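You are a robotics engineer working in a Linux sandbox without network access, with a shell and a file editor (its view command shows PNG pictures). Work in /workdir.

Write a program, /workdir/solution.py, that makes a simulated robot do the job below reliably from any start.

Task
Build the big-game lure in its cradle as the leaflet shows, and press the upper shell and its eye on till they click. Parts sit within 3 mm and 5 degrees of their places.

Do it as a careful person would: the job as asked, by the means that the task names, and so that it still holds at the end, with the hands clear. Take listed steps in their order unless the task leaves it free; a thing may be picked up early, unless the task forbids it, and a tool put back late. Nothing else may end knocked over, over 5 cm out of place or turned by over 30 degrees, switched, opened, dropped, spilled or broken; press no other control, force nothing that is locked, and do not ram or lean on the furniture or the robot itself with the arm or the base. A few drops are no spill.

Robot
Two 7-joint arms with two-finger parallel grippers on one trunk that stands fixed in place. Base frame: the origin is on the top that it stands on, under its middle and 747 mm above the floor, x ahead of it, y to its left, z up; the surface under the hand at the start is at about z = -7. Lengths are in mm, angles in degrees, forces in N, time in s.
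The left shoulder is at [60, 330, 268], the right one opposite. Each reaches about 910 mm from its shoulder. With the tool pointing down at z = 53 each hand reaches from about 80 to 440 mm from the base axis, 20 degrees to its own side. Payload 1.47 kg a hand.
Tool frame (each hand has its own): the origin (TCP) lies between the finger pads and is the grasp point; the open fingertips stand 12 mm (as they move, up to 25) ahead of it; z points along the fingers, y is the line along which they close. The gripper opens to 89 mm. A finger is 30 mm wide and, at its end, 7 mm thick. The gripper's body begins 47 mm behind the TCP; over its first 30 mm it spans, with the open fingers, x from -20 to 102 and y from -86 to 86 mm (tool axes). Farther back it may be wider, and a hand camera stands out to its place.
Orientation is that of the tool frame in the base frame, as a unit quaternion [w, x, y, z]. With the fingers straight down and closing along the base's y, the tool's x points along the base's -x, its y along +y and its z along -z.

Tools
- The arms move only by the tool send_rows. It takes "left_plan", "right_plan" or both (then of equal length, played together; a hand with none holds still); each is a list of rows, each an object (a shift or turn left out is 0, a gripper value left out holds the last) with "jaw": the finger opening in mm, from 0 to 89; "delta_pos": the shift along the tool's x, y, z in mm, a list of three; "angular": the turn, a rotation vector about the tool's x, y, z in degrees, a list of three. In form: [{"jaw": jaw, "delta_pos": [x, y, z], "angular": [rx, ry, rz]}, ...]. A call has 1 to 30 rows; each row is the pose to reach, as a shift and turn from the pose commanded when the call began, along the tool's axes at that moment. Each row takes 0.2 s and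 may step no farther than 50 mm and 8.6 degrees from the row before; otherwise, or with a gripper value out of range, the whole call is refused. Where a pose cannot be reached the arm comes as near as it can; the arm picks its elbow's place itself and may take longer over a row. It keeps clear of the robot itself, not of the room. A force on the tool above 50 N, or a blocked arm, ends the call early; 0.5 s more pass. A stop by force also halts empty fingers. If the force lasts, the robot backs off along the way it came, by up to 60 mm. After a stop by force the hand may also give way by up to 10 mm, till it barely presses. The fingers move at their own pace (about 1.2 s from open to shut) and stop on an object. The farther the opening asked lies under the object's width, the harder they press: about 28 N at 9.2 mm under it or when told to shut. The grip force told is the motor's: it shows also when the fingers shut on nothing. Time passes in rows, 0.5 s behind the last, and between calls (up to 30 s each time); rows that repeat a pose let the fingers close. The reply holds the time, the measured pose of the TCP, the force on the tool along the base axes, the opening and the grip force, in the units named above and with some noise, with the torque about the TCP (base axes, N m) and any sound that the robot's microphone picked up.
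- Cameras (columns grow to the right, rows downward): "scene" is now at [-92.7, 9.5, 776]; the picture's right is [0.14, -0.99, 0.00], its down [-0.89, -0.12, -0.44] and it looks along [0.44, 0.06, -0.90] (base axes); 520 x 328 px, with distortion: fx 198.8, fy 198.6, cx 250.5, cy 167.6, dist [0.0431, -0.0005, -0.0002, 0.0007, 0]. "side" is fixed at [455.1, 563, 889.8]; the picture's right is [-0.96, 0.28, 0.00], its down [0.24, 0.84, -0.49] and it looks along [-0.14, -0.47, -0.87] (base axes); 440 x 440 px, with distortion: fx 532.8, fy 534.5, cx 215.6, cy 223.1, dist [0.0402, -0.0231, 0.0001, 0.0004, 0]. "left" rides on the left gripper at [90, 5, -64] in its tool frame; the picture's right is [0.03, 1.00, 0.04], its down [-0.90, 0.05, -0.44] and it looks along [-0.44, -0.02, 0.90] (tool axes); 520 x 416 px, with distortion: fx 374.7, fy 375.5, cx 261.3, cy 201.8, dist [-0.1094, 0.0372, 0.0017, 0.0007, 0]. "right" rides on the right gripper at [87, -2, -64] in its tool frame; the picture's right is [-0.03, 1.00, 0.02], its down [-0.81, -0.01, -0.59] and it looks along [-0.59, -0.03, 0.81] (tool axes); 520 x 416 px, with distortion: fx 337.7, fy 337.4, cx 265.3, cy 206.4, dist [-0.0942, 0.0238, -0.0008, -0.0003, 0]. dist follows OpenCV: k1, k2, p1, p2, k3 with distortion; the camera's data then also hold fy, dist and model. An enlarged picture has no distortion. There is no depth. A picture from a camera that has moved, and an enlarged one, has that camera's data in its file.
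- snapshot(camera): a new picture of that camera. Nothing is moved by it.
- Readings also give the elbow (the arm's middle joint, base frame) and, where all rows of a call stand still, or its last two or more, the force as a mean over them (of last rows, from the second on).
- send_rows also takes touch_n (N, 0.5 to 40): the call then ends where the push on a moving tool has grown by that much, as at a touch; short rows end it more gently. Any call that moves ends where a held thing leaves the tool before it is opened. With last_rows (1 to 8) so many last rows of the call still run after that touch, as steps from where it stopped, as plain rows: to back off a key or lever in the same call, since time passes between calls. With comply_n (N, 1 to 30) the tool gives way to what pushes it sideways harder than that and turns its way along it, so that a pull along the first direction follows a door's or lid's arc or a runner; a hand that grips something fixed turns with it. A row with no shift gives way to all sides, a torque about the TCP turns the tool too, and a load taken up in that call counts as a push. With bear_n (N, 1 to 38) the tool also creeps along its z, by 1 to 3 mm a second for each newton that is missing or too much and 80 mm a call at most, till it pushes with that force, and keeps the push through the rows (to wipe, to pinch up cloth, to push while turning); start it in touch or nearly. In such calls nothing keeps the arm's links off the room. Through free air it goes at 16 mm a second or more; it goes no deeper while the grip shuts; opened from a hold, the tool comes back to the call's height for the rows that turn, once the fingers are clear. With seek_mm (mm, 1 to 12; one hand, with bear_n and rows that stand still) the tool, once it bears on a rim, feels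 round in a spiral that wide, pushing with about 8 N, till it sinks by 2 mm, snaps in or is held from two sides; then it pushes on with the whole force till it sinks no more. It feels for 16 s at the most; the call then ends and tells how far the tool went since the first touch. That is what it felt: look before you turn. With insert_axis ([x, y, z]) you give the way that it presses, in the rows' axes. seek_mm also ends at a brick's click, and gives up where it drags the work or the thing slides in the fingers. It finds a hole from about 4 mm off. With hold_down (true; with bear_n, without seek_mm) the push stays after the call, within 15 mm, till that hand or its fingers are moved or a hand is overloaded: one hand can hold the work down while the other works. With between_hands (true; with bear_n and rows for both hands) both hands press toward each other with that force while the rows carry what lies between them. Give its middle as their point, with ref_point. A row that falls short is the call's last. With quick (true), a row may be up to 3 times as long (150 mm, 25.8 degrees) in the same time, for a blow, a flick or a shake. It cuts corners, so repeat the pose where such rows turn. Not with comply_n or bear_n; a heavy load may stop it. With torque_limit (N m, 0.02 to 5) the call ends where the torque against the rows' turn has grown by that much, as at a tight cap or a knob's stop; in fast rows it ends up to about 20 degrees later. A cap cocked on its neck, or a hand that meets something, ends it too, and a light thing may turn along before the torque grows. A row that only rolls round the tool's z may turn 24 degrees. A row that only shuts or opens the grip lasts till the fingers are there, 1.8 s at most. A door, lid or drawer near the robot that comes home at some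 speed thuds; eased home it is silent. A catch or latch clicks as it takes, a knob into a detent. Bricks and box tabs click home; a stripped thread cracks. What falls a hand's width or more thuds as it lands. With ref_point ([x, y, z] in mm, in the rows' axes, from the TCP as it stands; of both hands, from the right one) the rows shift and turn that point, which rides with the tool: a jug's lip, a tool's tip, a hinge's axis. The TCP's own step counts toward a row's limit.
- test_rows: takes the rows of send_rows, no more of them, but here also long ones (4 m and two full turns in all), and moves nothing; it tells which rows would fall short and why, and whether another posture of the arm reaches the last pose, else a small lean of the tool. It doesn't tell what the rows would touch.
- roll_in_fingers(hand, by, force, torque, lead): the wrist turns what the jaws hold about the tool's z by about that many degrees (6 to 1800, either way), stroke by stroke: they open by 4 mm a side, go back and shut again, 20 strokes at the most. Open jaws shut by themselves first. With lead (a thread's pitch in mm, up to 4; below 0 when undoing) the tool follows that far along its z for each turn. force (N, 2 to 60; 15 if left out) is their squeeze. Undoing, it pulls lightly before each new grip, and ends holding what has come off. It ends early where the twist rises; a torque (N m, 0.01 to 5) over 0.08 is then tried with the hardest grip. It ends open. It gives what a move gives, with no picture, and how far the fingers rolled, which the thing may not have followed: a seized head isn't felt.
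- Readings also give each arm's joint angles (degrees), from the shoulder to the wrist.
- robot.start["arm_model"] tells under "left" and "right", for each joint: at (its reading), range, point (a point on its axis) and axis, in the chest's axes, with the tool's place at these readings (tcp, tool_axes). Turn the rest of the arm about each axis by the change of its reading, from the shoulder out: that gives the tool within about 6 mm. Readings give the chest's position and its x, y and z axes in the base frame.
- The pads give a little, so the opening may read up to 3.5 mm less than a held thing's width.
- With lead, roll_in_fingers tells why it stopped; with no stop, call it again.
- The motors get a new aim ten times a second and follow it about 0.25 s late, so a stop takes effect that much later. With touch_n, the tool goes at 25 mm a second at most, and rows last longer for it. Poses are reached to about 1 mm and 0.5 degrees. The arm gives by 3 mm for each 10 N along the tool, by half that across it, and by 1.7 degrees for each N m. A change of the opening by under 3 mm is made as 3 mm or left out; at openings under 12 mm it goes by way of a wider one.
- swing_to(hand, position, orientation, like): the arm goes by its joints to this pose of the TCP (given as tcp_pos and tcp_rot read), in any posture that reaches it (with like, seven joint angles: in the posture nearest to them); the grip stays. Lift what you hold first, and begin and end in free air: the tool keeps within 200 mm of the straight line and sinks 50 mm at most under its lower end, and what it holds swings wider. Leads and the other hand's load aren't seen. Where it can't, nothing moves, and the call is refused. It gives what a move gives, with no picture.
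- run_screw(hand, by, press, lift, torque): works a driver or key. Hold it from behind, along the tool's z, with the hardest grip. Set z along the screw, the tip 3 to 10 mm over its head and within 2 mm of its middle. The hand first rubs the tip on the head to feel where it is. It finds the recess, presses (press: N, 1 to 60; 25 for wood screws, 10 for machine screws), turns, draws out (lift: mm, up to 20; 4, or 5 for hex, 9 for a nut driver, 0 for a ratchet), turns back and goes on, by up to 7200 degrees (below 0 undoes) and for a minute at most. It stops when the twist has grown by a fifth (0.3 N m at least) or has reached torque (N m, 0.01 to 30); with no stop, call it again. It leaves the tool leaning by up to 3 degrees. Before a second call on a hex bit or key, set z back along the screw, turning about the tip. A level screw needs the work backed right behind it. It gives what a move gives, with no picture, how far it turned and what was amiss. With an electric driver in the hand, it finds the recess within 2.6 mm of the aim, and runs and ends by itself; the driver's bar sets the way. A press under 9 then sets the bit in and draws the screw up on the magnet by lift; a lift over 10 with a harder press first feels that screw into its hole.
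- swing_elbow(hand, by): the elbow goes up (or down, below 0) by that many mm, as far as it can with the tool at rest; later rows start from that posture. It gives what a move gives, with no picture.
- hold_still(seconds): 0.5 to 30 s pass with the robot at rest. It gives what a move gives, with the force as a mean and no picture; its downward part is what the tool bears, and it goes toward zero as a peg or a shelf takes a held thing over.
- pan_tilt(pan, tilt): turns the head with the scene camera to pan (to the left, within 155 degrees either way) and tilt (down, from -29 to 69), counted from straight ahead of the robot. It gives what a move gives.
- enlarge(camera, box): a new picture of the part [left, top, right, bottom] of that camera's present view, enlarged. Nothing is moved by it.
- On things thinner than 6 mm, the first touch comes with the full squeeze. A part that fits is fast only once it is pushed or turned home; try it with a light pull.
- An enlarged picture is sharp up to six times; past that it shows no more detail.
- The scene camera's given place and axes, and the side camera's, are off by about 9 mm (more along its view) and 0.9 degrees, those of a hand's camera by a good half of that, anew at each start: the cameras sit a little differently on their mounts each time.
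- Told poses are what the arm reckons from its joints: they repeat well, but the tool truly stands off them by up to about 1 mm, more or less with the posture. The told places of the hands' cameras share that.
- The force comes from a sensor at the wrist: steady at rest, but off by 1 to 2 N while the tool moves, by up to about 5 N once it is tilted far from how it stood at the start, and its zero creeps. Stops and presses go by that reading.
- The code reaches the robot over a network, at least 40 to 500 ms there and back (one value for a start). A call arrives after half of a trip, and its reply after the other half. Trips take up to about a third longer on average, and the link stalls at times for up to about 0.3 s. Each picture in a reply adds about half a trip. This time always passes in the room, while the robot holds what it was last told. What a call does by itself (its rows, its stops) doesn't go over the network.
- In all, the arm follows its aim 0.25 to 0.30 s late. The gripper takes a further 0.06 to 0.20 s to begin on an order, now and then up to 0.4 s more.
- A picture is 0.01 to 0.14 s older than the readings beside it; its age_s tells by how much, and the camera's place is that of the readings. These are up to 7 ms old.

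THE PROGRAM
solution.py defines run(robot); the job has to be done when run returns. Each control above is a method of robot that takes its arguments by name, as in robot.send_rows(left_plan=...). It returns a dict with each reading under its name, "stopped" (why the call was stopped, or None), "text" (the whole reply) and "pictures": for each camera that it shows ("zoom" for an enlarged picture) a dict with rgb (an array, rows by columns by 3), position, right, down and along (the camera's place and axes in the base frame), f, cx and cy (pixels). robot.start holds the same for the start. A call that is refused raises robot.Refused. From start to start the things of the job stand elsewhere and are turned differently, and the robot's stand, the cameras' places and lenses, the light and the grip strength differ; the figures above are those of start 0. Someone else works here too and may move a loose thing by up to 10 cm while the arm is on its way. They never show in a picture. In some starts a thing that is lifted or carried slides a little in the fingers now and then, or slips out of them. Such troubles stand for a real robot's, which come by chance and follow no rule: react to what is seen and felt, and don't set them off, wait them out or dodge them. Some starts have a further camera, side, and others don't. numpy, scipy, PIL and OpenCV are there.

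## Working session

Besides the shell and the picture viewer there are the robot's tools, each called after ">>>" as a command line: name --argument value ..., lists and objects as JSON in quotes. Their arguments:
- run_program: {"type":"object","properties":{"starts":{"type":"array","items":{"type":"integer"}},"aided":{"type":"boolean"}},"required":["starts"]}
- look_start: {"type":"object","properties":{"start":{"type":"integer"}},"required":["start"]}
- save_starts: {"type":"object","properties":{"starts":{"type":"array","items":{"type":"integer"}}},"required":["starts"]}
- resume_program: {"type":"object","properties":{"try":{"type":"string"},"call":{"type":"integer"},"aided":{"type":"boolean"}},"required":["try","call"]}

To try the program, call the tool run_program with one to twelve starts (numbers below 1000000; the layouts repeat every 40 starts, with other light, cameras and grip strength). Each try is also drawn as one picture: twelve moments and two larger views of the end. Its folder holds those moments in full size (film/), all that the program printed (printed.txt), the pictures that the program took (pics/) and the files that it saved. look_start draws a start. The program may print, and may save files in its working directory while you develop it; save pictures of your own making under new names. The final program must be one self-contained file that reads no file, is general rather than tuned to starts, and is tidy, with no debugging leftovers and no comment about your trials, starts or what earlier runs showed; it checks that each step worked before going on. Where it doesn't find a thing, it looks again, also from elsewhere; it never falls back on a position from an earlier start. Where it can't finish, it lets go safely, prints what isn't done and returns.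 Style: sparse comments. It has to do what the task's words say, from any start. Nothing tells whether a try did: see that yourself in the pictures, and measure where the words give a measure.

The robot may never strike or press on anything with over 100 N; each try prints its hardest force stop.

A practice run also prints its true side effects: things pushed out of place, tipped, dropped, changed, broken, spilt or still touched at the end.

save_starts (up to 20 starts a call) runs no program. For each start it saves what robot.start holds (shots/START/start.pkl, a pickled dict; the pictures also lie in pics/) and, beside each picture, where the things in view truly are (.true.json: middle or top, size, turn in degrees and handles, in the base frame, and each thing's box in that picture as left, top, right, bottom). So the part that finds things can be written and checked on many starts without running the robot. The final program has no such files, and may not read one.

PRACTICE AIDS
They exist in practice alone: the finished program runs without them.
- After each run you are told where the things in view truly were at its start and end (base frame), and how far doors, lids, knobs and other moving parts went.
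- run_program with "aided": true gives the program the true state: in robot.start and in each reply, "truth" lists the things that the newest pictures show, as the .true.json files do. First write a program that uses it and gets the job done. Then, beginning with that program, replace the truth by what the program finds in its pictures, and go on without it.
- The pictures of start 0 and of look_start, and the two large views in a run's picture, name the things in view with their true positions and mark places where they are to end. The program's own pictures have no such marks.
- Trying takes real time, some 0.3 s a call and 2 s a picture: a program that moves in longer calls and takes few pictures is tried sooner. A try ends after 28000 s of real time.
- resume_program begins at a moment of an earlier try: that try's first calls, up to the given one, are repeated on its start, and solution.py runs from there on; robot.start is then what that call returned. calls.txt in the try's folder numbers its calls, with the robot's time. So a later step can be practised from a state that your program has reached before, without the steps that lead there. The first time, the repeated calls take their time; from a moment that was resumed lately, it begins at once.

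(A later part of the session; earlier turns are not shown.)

>>> run_program --starts '[1000,1001,1002,1003,1005,1011,1012,1014]'

```text
start 1000: the program ran to its end; ended at 804 s after 603 calls; force stops 0; side effects: none; picture: runs/026_start1000/film.png
truly, at the start (base frame, mm): lure cradle middle [272.0, 32.0, 9.0], turned 127.0 degrees; lower lure shell middle [301.0, 335.0, 14.0], turned -110.0 degrees; brass weight middle [215.0, -185.0, 6.0], turned -118.0 degrees; brass weight middle [266.0, -243.0, 14.0], turned 98.0 degrees; brass weight middle [205.0, -342.0, 6.0], turned 151.0 degrees; lure rattle middle [340.0, -188.0, 14.0], turned 70.0 degrees; lure rattle middle [317.0, -127.0, 1.0], turned -20.0 degrees; hook hanger middle [394.0, -166.0, 13.0], turned 52.0 degrees; hook hanger middle [306.0, -249.0, 13.0], turned -52.0 degrees; hook hanger middle [212.0, -146.0, 4.0], turned -166.0 degrees; diving lip middle [373.0, -306.0, 18.0], turned -91.0 degrees; upper lure shell middle [402.0, 282.0, 12.0], turned -109.0 degrees; lure eye middle [248.0, -320.0, 13.0], turned -97.0 degrees; orange t-shirt middle [345.0, -545.0, 25.0], its own corners (two of the hem, then the upper outer ends) [[344.0, -624.0, -6.0], [340.0, -552.0, -6.0], [447.0, -504.0, -6.0], [264.0, -594.0, -6.0]], the middle of its top edge [374.0, -464.0, -2.0], 21% lying open; lure leaflet middle [580.0, 99.0, 125.0], turned -102.0 degrees; lure fittings board middle [310.0, -254.0, 2.0], turned -97.0 degrees
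truly, at the end (base frame, mm): lure cradle middle [272.0, 32.0, 9.0], turned 127.0 degrees; lower lure shell middle [266.0, 28.0, 25.0], turned 127.0 degrees; brass weight middle [290.0, 13.0, 28.0], turned -88.0 degrees; brass weight middle [301.0, -7.0, 28.0], turned 138.0 degrees; brass weight middle [277.0, 34.0, 28.0], turned 136.0 degrees; lure rattle middle [248.0, 31.0, 28.0], turned 66.0 degrees; lure rattle middle [232.0, 56.0, 28.0], turned 11.0 degrees; hook hanger middle [268.0, 64.0, 27.0], turned 39.0 degrees; hook hanger middle [326.0, -51.0, 27.0], turned -52.0 degrees; hook hanger middle [206.0, 108.0, 27.0], turned 127.0 degrees; diving lip middle [239.0, 106.0, 29.0], turned 77.0 degrees; upper lure shell middle [266.0, 28.0, 40.0], turned 127.0 degrees; lure eye middle [216.0, 89.0, 50.0], turned -61.0 degrees; orange t-shirt middle [345.0, -545.0, 25.0], its own corners (two of the hem, then the upper outer ends) [[344.0, -624.0, -6.0], [340.0, -552.0, -6.0], [447.0, -504.0, -6.0], [264.0, -594.0, -6.0]], the middle of its top edge [374.0, -464.0, -2.0], 21% lying open; lure body board middle [369.0, 294.0, -3.0], turned -93.0 degrees; lure fittings board middle [310.0, -254.0, 2.0], turned -97.0 degrees
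The lure is built.

start 1001: the program ran to its end; ended at 1053 s after 786 calls; force stops 0; side effects: none; picture: runs/026_start1001/film.png
truly, at the start (base frame, mm): lure cradle middle [277.0, 68.0, 10.0], turned 119.0 degrees; lower lure shell middle [294.0, 450.0, 16.0], turned 112.0 degrees; brass weight middle [433.0, -177.0, 16.0], turned -8.0 degrees; brass weight middle [265.0, -246.0, 7.0], turned -126.0 degrees; brass weight middle [233.0, -162.0, 1.0], turned 111.0 degrees; lure rattle middle [400.0, -287.0, 16.0], turned -103.0 degrees; lure rattle middle [380.0, -85.0, 16.0], turned -135.0 degrees; hook hanger middle [353.0, -124.0, 15.0], turned 126.0 degrees; hook hanger middle [443.0, -245.0, 15.0], turned 124.0 degrees; hook hanger middle [380.0, -233.0, 15.0], turned 111.0 degrees; diving lip middle [429.0, -249.0, 20.0], turned -74.0 degrees; upper lure shell middle [187.0, 391.0, 14.0], turned -77.0 degrees; lure eye middle [327.0, -297.0, 15.0], turned -73.0 degrees; orange t-shirt middle [467.0, -462.0, 26.0], its own corners (two of the hem, then the upper outer ends) [[486.0, -539.0, -4.0], [464.0, -470.0, -4.0], [555.0, -396.0, -5.0], [402.0, -530.0, -5.0]], the middle of its top edge [474.0, -376.0, -1.0], 21% lying open; lure leaflet middle [555.0, 189.0, 127.0], turned -90.0 degrees; lure fittings board middle [356.0, -202.0, 4.0], turned -73.0 degrees
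truly, at the end (base frame, mm): lure cradle middle [277.0, 68.0, 10.0], turned 119.0 degrees; lower lure shell middle [271.0, 65.0, 27.0], turned 119.0 degrees; brass weight middle [301.0, 25.0, 30.0], turned 25.0 degrees; brass weight middle [293.0, 47.0, 30.0], turned -98.0 degrees; brass weight middle [283.0, 69.0, 30.0], turned -109.0 degrees; lure rattle middle [241.0, 99.0, 30.0], turned -20.0 degrees; lure rattle middle [253.0, 72.0, 30.0], turned -158.0 degrees; hook hanger middle [279.0, 101.0, 29.0], turned 29.0 degrees; hook hanger middle [320.0, -24.0, 29.0], turned -60.0 degrees; hook hanger middle [222.0, 154.0, 29.0], turned 119.0 degrees; diving lip middle [254.0, 149.0, 31.0], turned 70.0 degrees; upper lure shell middle [271.0, 65.0, 42.0], turned 119.0 degrees; lure eye middle [229.0, 134.0, 52.0], turned -23.0 degrees; folded orange t-shirt middle [194.0, -500.0, 25.0], turned -78.0 degrees; lure body board middle [255.0, 392.0, -1.0], turned -75.0 degrees; folded orange t-shirt middle [203.0, -494.0, 4.0], turned -81.0 degrees
Trying again: the part slipped out of the fingers.
Trying again: the left arm finds no way.
Trying again: the part slipped out of the fingers.
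Trying again: the rattle is not where it was.
Trying again: the rattle is not where it was.
The lure is built.

start 1002: the program ran to its end; ended at 1314 s after 860 calls; force stops 0; side effects: none; picture: runs/026_start1002/film.png
truly, at the start (base frame, mm): lure cradle middle [278.0, 3.0, 12.0], turned -102.0 degrees; lower lure shell middle [241.0, 323.0, 18.0], turned 99.0 degrees; brass weight middle [206.0, -177.0, 19.0], turned -58.0 degrees; brass weight middle [293.0, -200.0, 19.0], turned 12.0 degrees; brass weight middle [265.0, -197.0, 19.0], turned -142.0 degrees; lure rattle middle [199.0, -228.0, 19.0], turned -66.0 degrees; lure rattle middle [251.0, -384.0, 19.0], turned -149.0 degrees; hook hanger middle [269.0, -302.0, 17.0], turned 66.0 degrees; hook hanger middle [321.0, -376.0, 17.0], turned -94.0 degrees; hook hanger middle [215.0, -371.0, 17.0], turned 23.0 degrees; diving lip middle [300.0, -351.0, 22.0], turned -100.0 degrees; upper lure shell middle [387.0, 385.0, 14.0], turned 109.0 degrees; lure eye middle [186.0, -361.0, 18.0], turned -100.0 degrees; lure leaflet middle [567.0, 61.0, 130.0], turned -101.0 degrees; orange t-shirt middle [287.0, -575.0, 29.0], its own corners (two of the hem, then the upper outer ends) [[285.0, -655.0, -2.0], [282.0, -582.0, -2.0], [389.0, -535.0, -2.0], [205.0, -623.0, -2.0]], the middle of its top edge [316.0, -494.0, 2.0], 21% lying open; lure fittings board middle [255.0, -287.0, 7.0], turned -100.0 degrees
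truly, at the end (base frame, mm): lure cradle middle [278.0, 3.0, 12.0], turned -102.0 degrees; lower lure shell middle [287.0, 2.0, 28.0], turned -102.0 degrees; brass weight middle [275.0, 7.0, 31.0], turned -47.0 degrees; brass weight middle [290.0, 50.0, 31.0], turned 67.0 degrees; brass weight middle [282.0, 29.0, 31.0], turned -109.0 degrees; lure rattle middle [288.0, -40.0, 31.0], turned -35.0 degrees; lure rattle middle [296.0, -13.0, 31.0], turned -156.0 degrees; hook hanger middle [306.0, 96.0, 30.0], turned 79.0 degrees; hook hanger middle [267.0, -92.0, 30.0], turned -102.0 degrees; hook hanger middle [258.0, -19.0, 30.0], turned 169.0 degrees; diving lip middle [248.0, -67.0, 32.0], turned -151.0 degrees; upper lure shell middle [287.0, 2.0, 42.0], turned -102.0 degrees; lure eye middle [274.0, -73.0, 52.0], turned -146.0 degrees; orange t-shirt middle [287.0, -575.0, 29.0], its own corners (two of the hem, then the upper outer ends) [[285.0, -655.0, -2.0], [282.0, -582.0, -2.0], [389.0, -535.0, -2.0], [205.0, -623.0, -2.0]], the middle of its top edge [316.0, -494.0, 2.0], 21% lying open; lure body board middle [307.0, 326.0, 2.0], turned -75.0 degrees; lure fittings board middle [255.0, -287.0, 7.0], turned -100.0 degrees
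Trying again: the part slipped out of the fingers.
Trying again: the part slipped out of the fingers.
The lure is built.

start 1003: the program ran to its end; ended at 749 s after 606 calls; force stops 0; side effects: none; picture: runs/026_start1003/film.png
truly, at the start (base frame, mm): lure cradle middle [248.0, -82.0, 6.0], turned 3.0 degrees; lower lure shell middle [396.0, 213.0, 12.0], turned -113.0 degrees; brass weight middle [268.0, -445.0, 13.0], turned -30.0 degrees; brass weight middle [311.0, -418.0, 13.0], turned 40.0 degrees; brass weight middle [226.0, -302.0, 13.0], turned -94.0 degrees; lure rattle middle [262.0, -245.0, 13.0], turned -2.0 degrees; lure rattle middle [171.0, -292.0, 3.0], turned 50.0 degrees; hook hanger middle [321.0, -363.0, 12.0], turned -15.0 degrees; hook hanger middle [224.0, -423.0, 12.0], turned -111.0 degrees; hook hanger middle [316.0, -256.0, 12.0], turned 105.0 degrees; diving lip middle [294.0, -403.0, 17.0], turned -105.0 degrees; upper lure shell middle [287.0, 271.0, 10.0], turned 67.0 degrees; lure eye middle [184.0, -402.0, 13.0], turned -105.0 degrees; lure leaflet middle [554.0, -58.0, 124.0], turned -105.0 degrees; folded orange t-shirt middle [16.0, -587.0, 22.0], turned -96.0 degrees; folded orange t-shirt middle [26.0, -585.0, 1.0], turned -98.0 degrees
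truly, at the end (base frame, mm): lure cradle middle [248.0, -82.0, 6.0], turned 3.0 degrees; lower lure shell middle [248.0, -74.0, 22.0], turned 3.0 degrees; brass weight middle [202.0, -83.0, 25.0], turned 4.0 degrees; brass weight middle [225.0, -85.0, 25.0], turned 74.0 degrees; brass weight middle [247.0, -85.0, 25.0], turned 40.0 degrees; lure rattle middle [261.0, -61.0, 25.0], turned 34.0 degrees; lure rattle middle [289.0, -62.0, 25.0], turned 38.0 degrees; hook hanger middle [276.0, -95.0, 24.0], turned -89.0 degrees; hook hanger middle [153.0, -78.0, 24.0], turned -179.0 degrees; hook hanger middle [344.0, -69.0, 24.0], turned 3.0 degrees; diving lip middle [326.0, -94.0, 26.0], turned -45.0 degrees; upper lure shell middle [248.0, -74.0, 36.0], turned 3.0 degrees; lure eye middle [324.0, -67.0, 46.0], turned -5.0 degrees; orange t-shirt middle [288.0, -633.0, 23.0], its own corners (two of the hem, then the upper outer ends) [[283.0, -712.0, -8.0], [283.0, -640.0, -8.0], [391.0, -596.0, -8.0], [205.0, -678.0, -8.0]], the middle of its top edge [320.0, -553.0, -4.0], 21% lying open; lure fittings board middle [256.0, -339.0, 1.0], turned -105.0 degrees; lure body board middle [334.0, 228.0, -4.0], turned -105.0 degrees
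Trying again: the part slipped out of the fingers.
Trying again: the fingers met something above the lower shell.
The lure is built.

start 1005: the program ran to its end; ended at 945 s after 743 calls; force stops 0; side effects: none; picture: runs/026_start1005/film.png
truly, at the start (base frame, mm): lure cradle middle [298.0, -33.0, 14.0], turned -101.0 degrees; lower lure shell middle [422.0, 209.0, 19.0], turned 126.0 degrees; brass weight middle [176.0, -328.0, 19.0], turned 7.0 degrees; brass weight middle [248.0, -398.0, 11.0], turned -60.0 degrees; brass weight middle [275.0, -326.0, 19.0], turned -138.0 degrees; lure rattle middle [208.0, -339.0, 19.0], turned -177.0 degrees; lure rattle middle [177.0, -270.0, 19.0], turned 56.0 degrees; hook hanger middle [287.0, -414.0, 9.0], turned 180.0 degrees; hook hanger middle [354.0, -325.0, 9.0], turned 26.0 degrees; hook hanger middle [223.0, -239.0, 18.0], turned -62.0 degrees; diving lip middle [297.0, -332.0, 23.0], turned -94.0 degrees; upper lure shell middle [313.0, 333.0, 16.0], turned -95.0 degrees; lure eye middle [191.0, -362.0, 16.0], turned -94.0 degrees; orange t-shirt middle [276.0, -592.0, 28.0], its own corners (two of the hem, then the upper outer ends) [[267.0, -671.0, -2.0], [271.0, -598.0, -2.0], [382.0, -561.0, -2.0], [191.0, -632.0, -2.0]], the middle of its top edge [313.0, -514.0, 2.0], 21% lying open; lure leaflet middle [576.0, 34.0, 129.0], turned -102.0 degrees; folded orange t-shirt middle [7.0, -531.0, 28.0], turned -99.0 degrees
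truly, at the end (base frame, mm): lure cradle middle [298.0, -33.0, 14.0], turned -101.0 degrees; lower lure shell middle [306.0, -34.0, 31.0], turned -100.0 degrees; brass weight middle [293.0, -30.0, 35.0], turned -94.0 degrees; brass weight middle [308.0, 19.0, 35.0], turned -70.0 degrees; brass weight middle [300.0, -5.0, 35.0], turned -91.0 degrees; lure rattle middle [308.0, -82.0, 35.0], turned -136.0 degrees; lure rattle middle [317.0, -51.0, 35.0], turned 109.0 degrees; hook hanger middle [275.0, -59.0, 34.0], turned 170.0 degrees; hook hanger middle [286.0, -141.0, 34.0], turned -100.0 degrees; hook hanger middle [325.0, 72.0, 34.0], turned 79.0 degrees; diving lip middle [264.0, -114.0, 36.0], turned -150.0 degrees; upper lure shell middle [306.0, -34.0, 47.0], turned -100.0 degrees; lure eye middle [293.0, -119.0, 58.0], turned -102.0 degrees; orange t-shirt middle [276.0, -592.0, 28.0], its own corners (two of the hem, then the upper outer ends) [[267.0, -671.0, -2.0], [271.0, -598.0, -2.0], [382.0, -561.0, -2.0], [191.0, -632.0, -2.0]], the middle of its top edge [313.0, -514.0, 2.0], 21% lying open; lure body board middle [354.0, 265.0, 1.0], turned -101.0 degrees; lure fittings board middle [252.0, -292.0, 6.0], turned -94.0 degrees
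Trying again: the part slipped out of the fingers.
The lure is built.

start 1011: the program ran to its end; ended at 1147 s after 812 calls; force stops 0; side effects: none; picture: runs/026_start1011/film.png
truly, at the start (base frame, mm): lure cradle middle [262.0, 3.0, 9.0], turned 172.0 degrees; lower lure shell middle [416.0, 261.0, 14.0], turned -96.0 degrees; brass weight middle [187.0, -403.0, 6.0], turned -123.0 degrees; brass weight middle [345.0, -332.0, 6.0], turned -175.0 degrees; brass weight middle [326.0, -211.0, 6.0], turned 126.0 degrees; lure rattle middle [246.0, -261.0, 16.0], turned -2.0 degrees; lure rattle middle [262.0, -196.0, 6.0], turned -25.0 degrees; hook hanger middle [274.0, -308.0, 15.0], turned -111.0 degrees; hook hanger middle [180.0, -287.0, 15.0], turned 169.0 degrees; hook hanger middle [259.0, -346.0, 15.0], turned 90.0 degrees; diving lip middle [284.0, -354.0, 19.0], turned -117.0 degrees; upper lure shell middle [307.0, 225.0, 13.0], turned 75.0 degrees; lure eye middle [193.0, -370.0, 15.0], turned -101.0 degrees; lure leaflet middle [591.0, 36.0, 126.0], turned -108.0 degrees; orange t-shirt middle [276.0, -595.0, 26.0], its own corners (two of the hem, then the upper outer ends) [[267.0, -674.0, -5.0], [271.0, -601.0, -5.0], [382.0, -565.0, -5.0], [191.0, -635.0, -5.0]], the middle of its top edge [314.0, -517.0, -1.0], 21% lying open; lure fittings board middle [259.0, -305.0, 4.0], turned -101.0 degrees
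truly, at the end (base frame, mm): lure cradle middle [262.0, 3.0, 9.0], turned 172.0 degrees; lower lure shell middle [261.0, -4.0, 25.0], turned 172.0 degrees; brass weight middle [264.0, 8.0, 28.0], turned -44.0 degrees; brass weight middle [309.0, -3.0, 28.0], turned -112.0 degrees; brass weight middle [287.0, 3.0, 28.0], turned 78.0 degrees; lure rattle middle [217.0, -7.0, 28.0], turned -87.0 degrees; lure rattle middle [246.0, -14.0, 28.0], turned 2.0 degrees; hook hanger middle [358.0, -17.0, 27.0], turned -6.0 degrees; hook hanger middle [164.0, 10.0, 27.0], turned 172.0 degrees; hook hanger middle [237.0, 23.0, 27.0], turned 83.0 degrees; diving lip middle [188.0, 31.0, 29.0], turned 121.0 degrees; upper lure shell middle [261.0, -4.0, 40.0], turned 172.0 degrees; lure eye middle [184.0, 4.0, 50.0], turned 3.0 degrees; orange t-shirt middle [276.0, -595.0, 26.0], its own corners (two of the hem, then the upper outer ends) [[267.0, -674.0, -5.0], [271.0, -601.0, -5.0], [382.0, -565.0, -5.0], [191.0, -635.0, -5.0]], the middle of its top edge [314.0, -517.0, -1.0], 21% lying open; lure fittings board middle [260.0, -305.0, 4.0], turned -101.0 degrees; lure body board middle [351.0, 213.0, -2.0], turned -95.0 degrees
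Trying again: the fingers missed the rattle.
Trying again: the part slipped out of the fingers.
Trying again: the part slipped out of the fingers.
Trying again: the part slipped out of the fingers.
Trying again: the part slipped out of the fingers.
Trying again: the part slipped out of the fingers.
The lure is built.

start 1012: the program ran to its end; ended at 749 s after 575 calls; force stops 0; side effects: none; picture: runs/026_start1012/film.png
truly, at the start (base frame, mm): lure cradle middle [269.0, -56.0, 13.0], turned -6.0 degrees; lower lure shell middle [308.0, 345.0, 19.0], turned -92.0 degrees; brass weight middle [289.0, -233.0, 18.0], turned -147.0 degrees; brass weight middle [246.0, -261.0, 18.0], turned 17.0 degrees; brass weight middle [272.0, -290.0, 18.0], turned 154.0 degrees; lure rattle middle [239.0, -320.0, 19.0], turned -98.0 degrees; lure rattle middle [268.0, -204.0, 18.0], turned -161.0 degrees; hook hanger middle [206.0, -275.0, 8.0], turned -105.0 degrees; hook hanger middle [371.0, -311.0, 20.0], turned 25.0 degrees; hook hanger middle [294.0, -334.0, 17.0], turned 62.0 degrees; diving lip middle [341.0, -349.0, 22.0], turned -69.0 degrees; upper lure shell middle [212.0, 279.0, 17.0], turned -92.0 degrees; lure eye middle [260.0, -375.0, 17.0], turned -85.0 degrees; lure leaflet middle [540.0, -18.0, 129.0], turned -86.0 degrees; orange t-shirt middle [398.0, -565.0, 28.0], its own corners (two of the hem, then the upper outer ends) [[410.0, -643.0, -2.0], [394.0, -572.0, -2.0], [491.0, -507.0, -3.0], [327.0, -627.0, -3.0]], the middle of its top edge [412.0, -480.0, 1.0], 21% lying open; lure fittings board middle [307.0, -293.0, 6.0], turned -85.0 degrees
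truly, at the end (base frame, mm): lure cradle middle [269.0, -56.0, 13.0], turned -6.0 degrees; lower lure shell middle [269.0, -49.0, 29.0], turned -6.0 degrees; brass weight middle [218.0, -51.0, 33.0], turned -118.0 degrees; brass weight middle [266.0, -61.0, 33.0], turned 22.0 degrees; brass weight middle [242.0, -57.0, 33.0], turned 176.0 degrees; lure rattle middle [315.0, -43.0, 33.0], turned 18.0 degrees; lure rattle middle [285.0, -38.0, 33.0], turned -144.0 degrees; hook hanger middle [166.0, -38.0, 32.0], turned 174.0 degrees; hook hanger middle [372.0, -61.0, 32.0], turned -6.0 degrees; hook hanger middle [295.0, -77.0, 32.0], turned -96.0 degrees; diving lip middle [348.0, -84.0, 34.0], turned -56.0 degrees; upper lure shell middle [269.0, -49.0, 45.0], turned -6.0 degrees; lure eye middle [351.0, -55.0, 55.0], turned -36.0 degrees; orange t-shirt middle [398.0, -565.0, 28.0], its own corners (two of the hem, then the upper outer ends) [[410.0, -643.0, -2.0], [394.0, -572.0, -2.0], [491.0, -507.0, -3.0], [327.0, -627.0, -3.0]], the middle of its top edge [412.0, -480.0, 1.0], 21% lying open; lure body board middle [244.0, 268.0, 1.0], turned -86.0 degrees; folded orange t-shirt middle [122.0, -579.0, 27.0], turned -83.0 degrees
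The lure is built.

start 1014: the program ran to its end; ended at 745 s after 583 calls; force stops 0; side effects: none; picture: runs/026_start1014/film.png
truly, at the start (base frame, mm): lure cradle middle [273.0, -97.0, 8.0], turned 18.0 degrees; lower lure shell middle [190.0, 178.0, 13.0], turned 57.0 degrees; brass weight middle [372.0, -215.0, 5.0], turned -18.0 degrees; brass weight middle [424.0, -272.0, 15.0], turned -100.0 degrees; brass weight middle [417.0, -379.0, 15.0], turned -137.0 degrees; lure rattle middle [374.0, -364.0, 15.0], turned -44.0 degrees; lure rattle middle [469.0, -314.0, 5.0], turned 46.0 degrees; hook hanger middle [404.0, -214.0, 4.0], turned -92.0 degrees; hook hanger middle [441.0, -195.0, 4.0], turned 92.0 degrees; hook hanger middle [386.0, -410.0, 14.0], turned 92.0 degrees; diving lip middle [442.0, -363.0, 19.0], turned -77.0 degrees; upper lure shell middle [308.0, 227.0, 12.0], turned -77.0 degrees; lure eye middle [349.0, -413.0, 15.0], turned -77.0 degrees; lure leaflet middle [539.0, 137.0, 125.0], turned -74.0 degrees; orange t-shirt middle [515.0, -573.0, 25.0], its own corners (two of the hem, then the upper outer ends) [[538.0, -648.0, -6.0], [512.0, -581.0, -6.0], [598.0, -501.0, -6.0], [453.0, -644.0, -6.0]], the middle of its top edge [516.0, -486.0, -2.0], 21% lying open; folded orange t-shirt middle [244.0, -628.0, 24.0], turned -75.0 degrees
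truly, at the end (base frame, mm): lure cradle middle [273.0, -97.0, 8.0], turned 18.0 degrees; lower lure shell middle [272.0, -89.0, 24.0], turned 17.0 degrees; brass weight middle [274.0, -100.0, 27.0], turned 131.0 degrees; brass weight middle [229.0, -109.0, 27.0], turned -55.0 degrees; brass weight middle [251.0, -105.0, 27.0], turned -117.0 degrees; lure rattle middle [281.0, -74.0, 27.0], turned 1.0 degrees; lure rattle middle [309.0, -67.0, 27.0], turned 70.0 degrees; hook hanger middle [364.0, -60.0, 26.0], turned 17.0 degrees; hook hanger middle [304.0, -103.0, 26.0], turned -73.0 degrees; hook hanger middle [180.0, -117.0, 26.0], turned -163.0 degrees; diving lip middle [352.0, -89.0, 28.0], turned -32.0 degrees; upper lure shell middle [272.0, -89.0, 38.0], turned 17.0 degrees; lure eye middle [344.0, -63.0, 48.0], turned -13.0 degrees; folded orange t-shirt middle [244.0, -628.0, 24.0], turned -75.0 degrees; folded orange t-shirt middle [253.0, -621.0, 3.0], turned -77.0 degrees; lure body board middle [260.0, 210.0, -3.0], turned -71.0 degrees
Trying again: the fingers missed the rattle.
The lure is built.
```

View /workdir/runs/026_start1011/film.png

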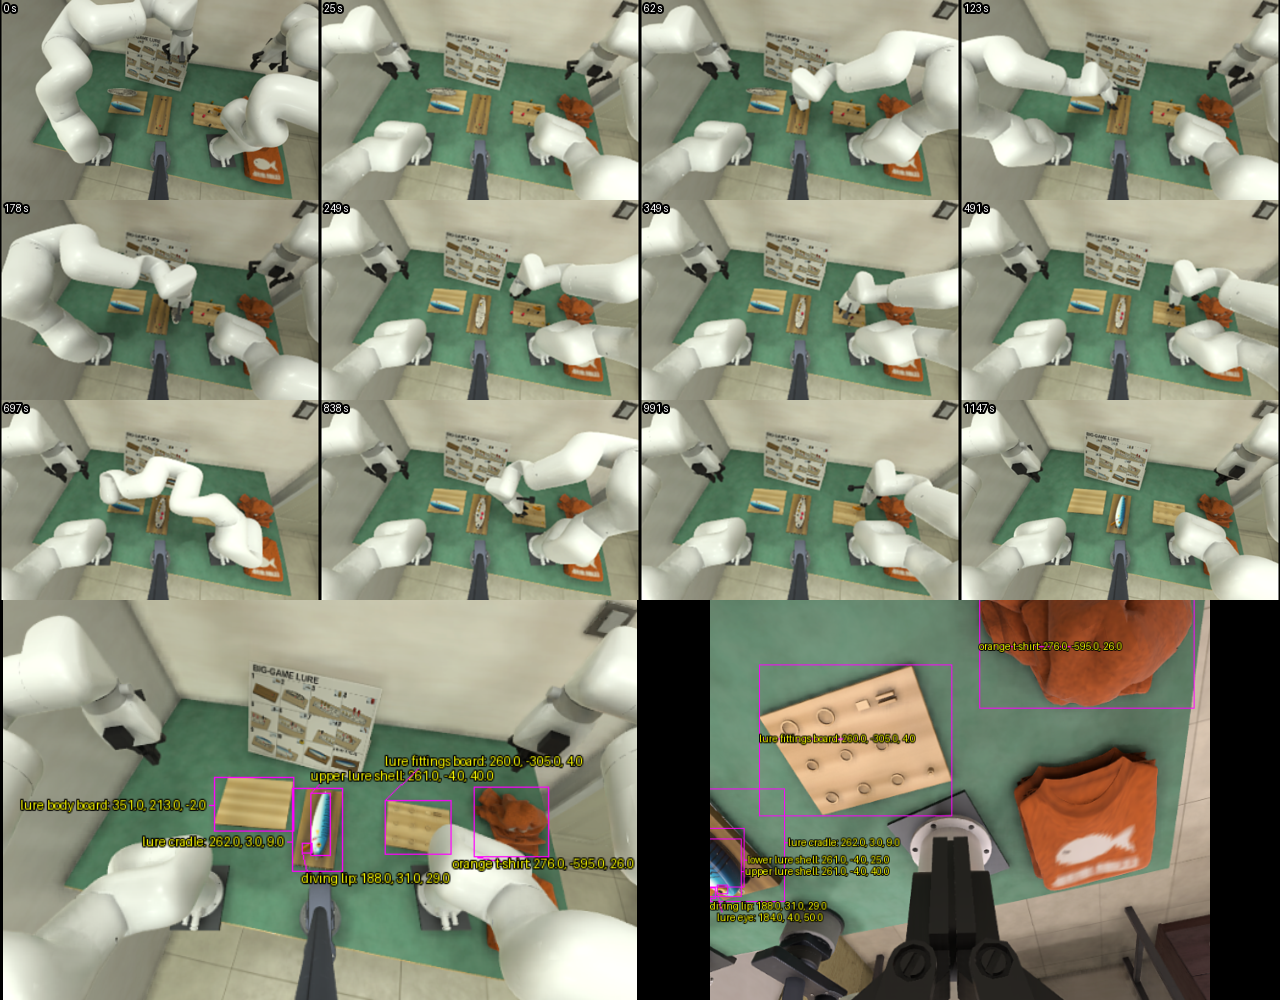

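```bash
cd /workdir; ls runs/026_start1011 runs/026_start1011/film; for s in 1000 1001 1002 1003 1005 1011 1012 1014; do echo $s $(grep -ci click runs/026_start$s/calls.txt); done; tail -30 runs/026_start1011/calls.txt | cut -c1-220; sed -n 80,105p solution.py; grep -n "^STEPS" -A6 solution.py
```

```text
runs/026_start1011:
calls.txt
film
film.png
pics
printed.txt
solution.py

runs/026_start1011/film:
00_0s.png
01_25s.png
02_62s.png
03_123s.png
04_178s.png
05_249s.png
06_349s.png
07_491s.png
08_697s.png
09_838s.png
10_991s.png
11_1147s.png
1000 0
1001 0
1002 0
1003 0
1005 0
1011 0
1012 0
1014 0
783 1108.8 s test_rows
784 1109.8 s send_rows
785 1110.8 s send_rows
786 1114.3 s send_rows
787 1116.1 s send_rows
788 1118.1 s send_rows
789 1118.2 s test_rows
790 1120.8 s swing_to
791 1121.9 s swing_to
792 1122.0 s enlarge
793 1122.2 s test_rows
794 1123.2 s send_rows
795 1124.5 s send_rows
796 1124.6 s enlarge
797 1126.0 s send_rows
798 1128.0 s send_rows
799 1129.2 s send_rows
800 1131.0 s send_rows
801 1131.0 s enlarge
802 1131.2 s test_rows
803 1132.8 s send_rows
804 1133.6 s send_rows
805 1135.1 s send_rows
806 1137.8 s send_rows
807 1140.4 s send_rows
808 1141.4 s send_rows
809 1143.2 s send_rows
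810 1143.2 s test_rows
811 1145.2 s swing_to
812 1146.8 s swing_to
# ---------------------------------------------------------------- shapes, at nominal size

SHELL_HEIGHT = 17.0
SHELL_FLOOR = -14.1
LURE_HALVES = (105.0, 27.75)
CRADLE_HEIGHT = 20.0
CRADLE_TOP = np.array([(-135, -71), (135, 54)])
BOARD_HEIGHT = 9.0
STUD = (80.0, 3.0)
# x, half width and wall thickness along the lure's outline
OUTLINE = [(105, 0, 3.1), (103.7, 4.85, 3.0), (98.9, 10.1, 2.85), (89.5, 15.8, 2.85), (73.9, 21.55, 3.0),
           (53.2, 25.97, 3.15), (28.6, 27.75, 3.15), (-1, 27.15, 3.1), (-35.4, 23.8, 2.85),
           (-69.9, 17.86, 2.45), (-91.5, 13.3, 2.45), (-100.7, 9.7, 2.85), (-104.1, 5.3, 3.2), (-105, 0, 3.2)]
# height and inset of a shell's wall
DOME = [(0, 0), (6, 0.03), (10, 0.34), (13, 0.96), (15, 2.6), (16.4, 4.2), (17, 6.4)]
# radius, length, chamfer
CYLINDERS = {"weight": (6.5, 26.0, 1.0), "rattle": (8.0, 26.0, 1.2), "hanger": (5.5, 23.5, 1.0)}
# kind, x, y and yaw of the sockets, in the leaflet's order
SOCKETS = [("weight", -50, -7, 0), ("weight", -26, -10.5, 0), ("weight", -2, -12.5, 0),
           ("rattle", 14, 12.5, 0), ("rattle", 44, 10, 0),
           ("hanger", 91, 0, 0), ("hanger", 28, -13.8, -90), ("hanger", -91, 0, 180)]
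LIP_SLOT = shift(70.06, -13.15) @ turn(z=-50.2)
ROUND = ("weight", "rattle", "eye")
BRIGHT, DARK = 1, -1


1240:STEPS = ([Step("lower shell", "lower shell", 0, 0, 0, 0, 10.0)]
1241-         + [Step(f"{kind} at {x} mm", kind, x, y, SHELL_FLOOR, yaw, 8.7 if kind == "hanger" else 10.7)
1242-            for kind, x, y, yaw in SOCKETS]
1243-         + [Step("lip", "lip", *apply(LIP_SLOT, [-8.3, 0, 0]), heading(LIP_SLOT[:3, 0]), 13.6),
1244-            Step("upper shell", "upper shell", 0, 0, 0, 0, 13.6), Step("eye", "eye", *STUD, SHELL_HEIGHT, 0, 4.0)])
1245-SNAP_ON = ("upper shell", "eye")
1246-FREE_SPOTS = [(x, -54, 0) for x in (-110, -70, -25, 115)] + [(x, 38, 0) for x in (-110, -70, 110)]
```

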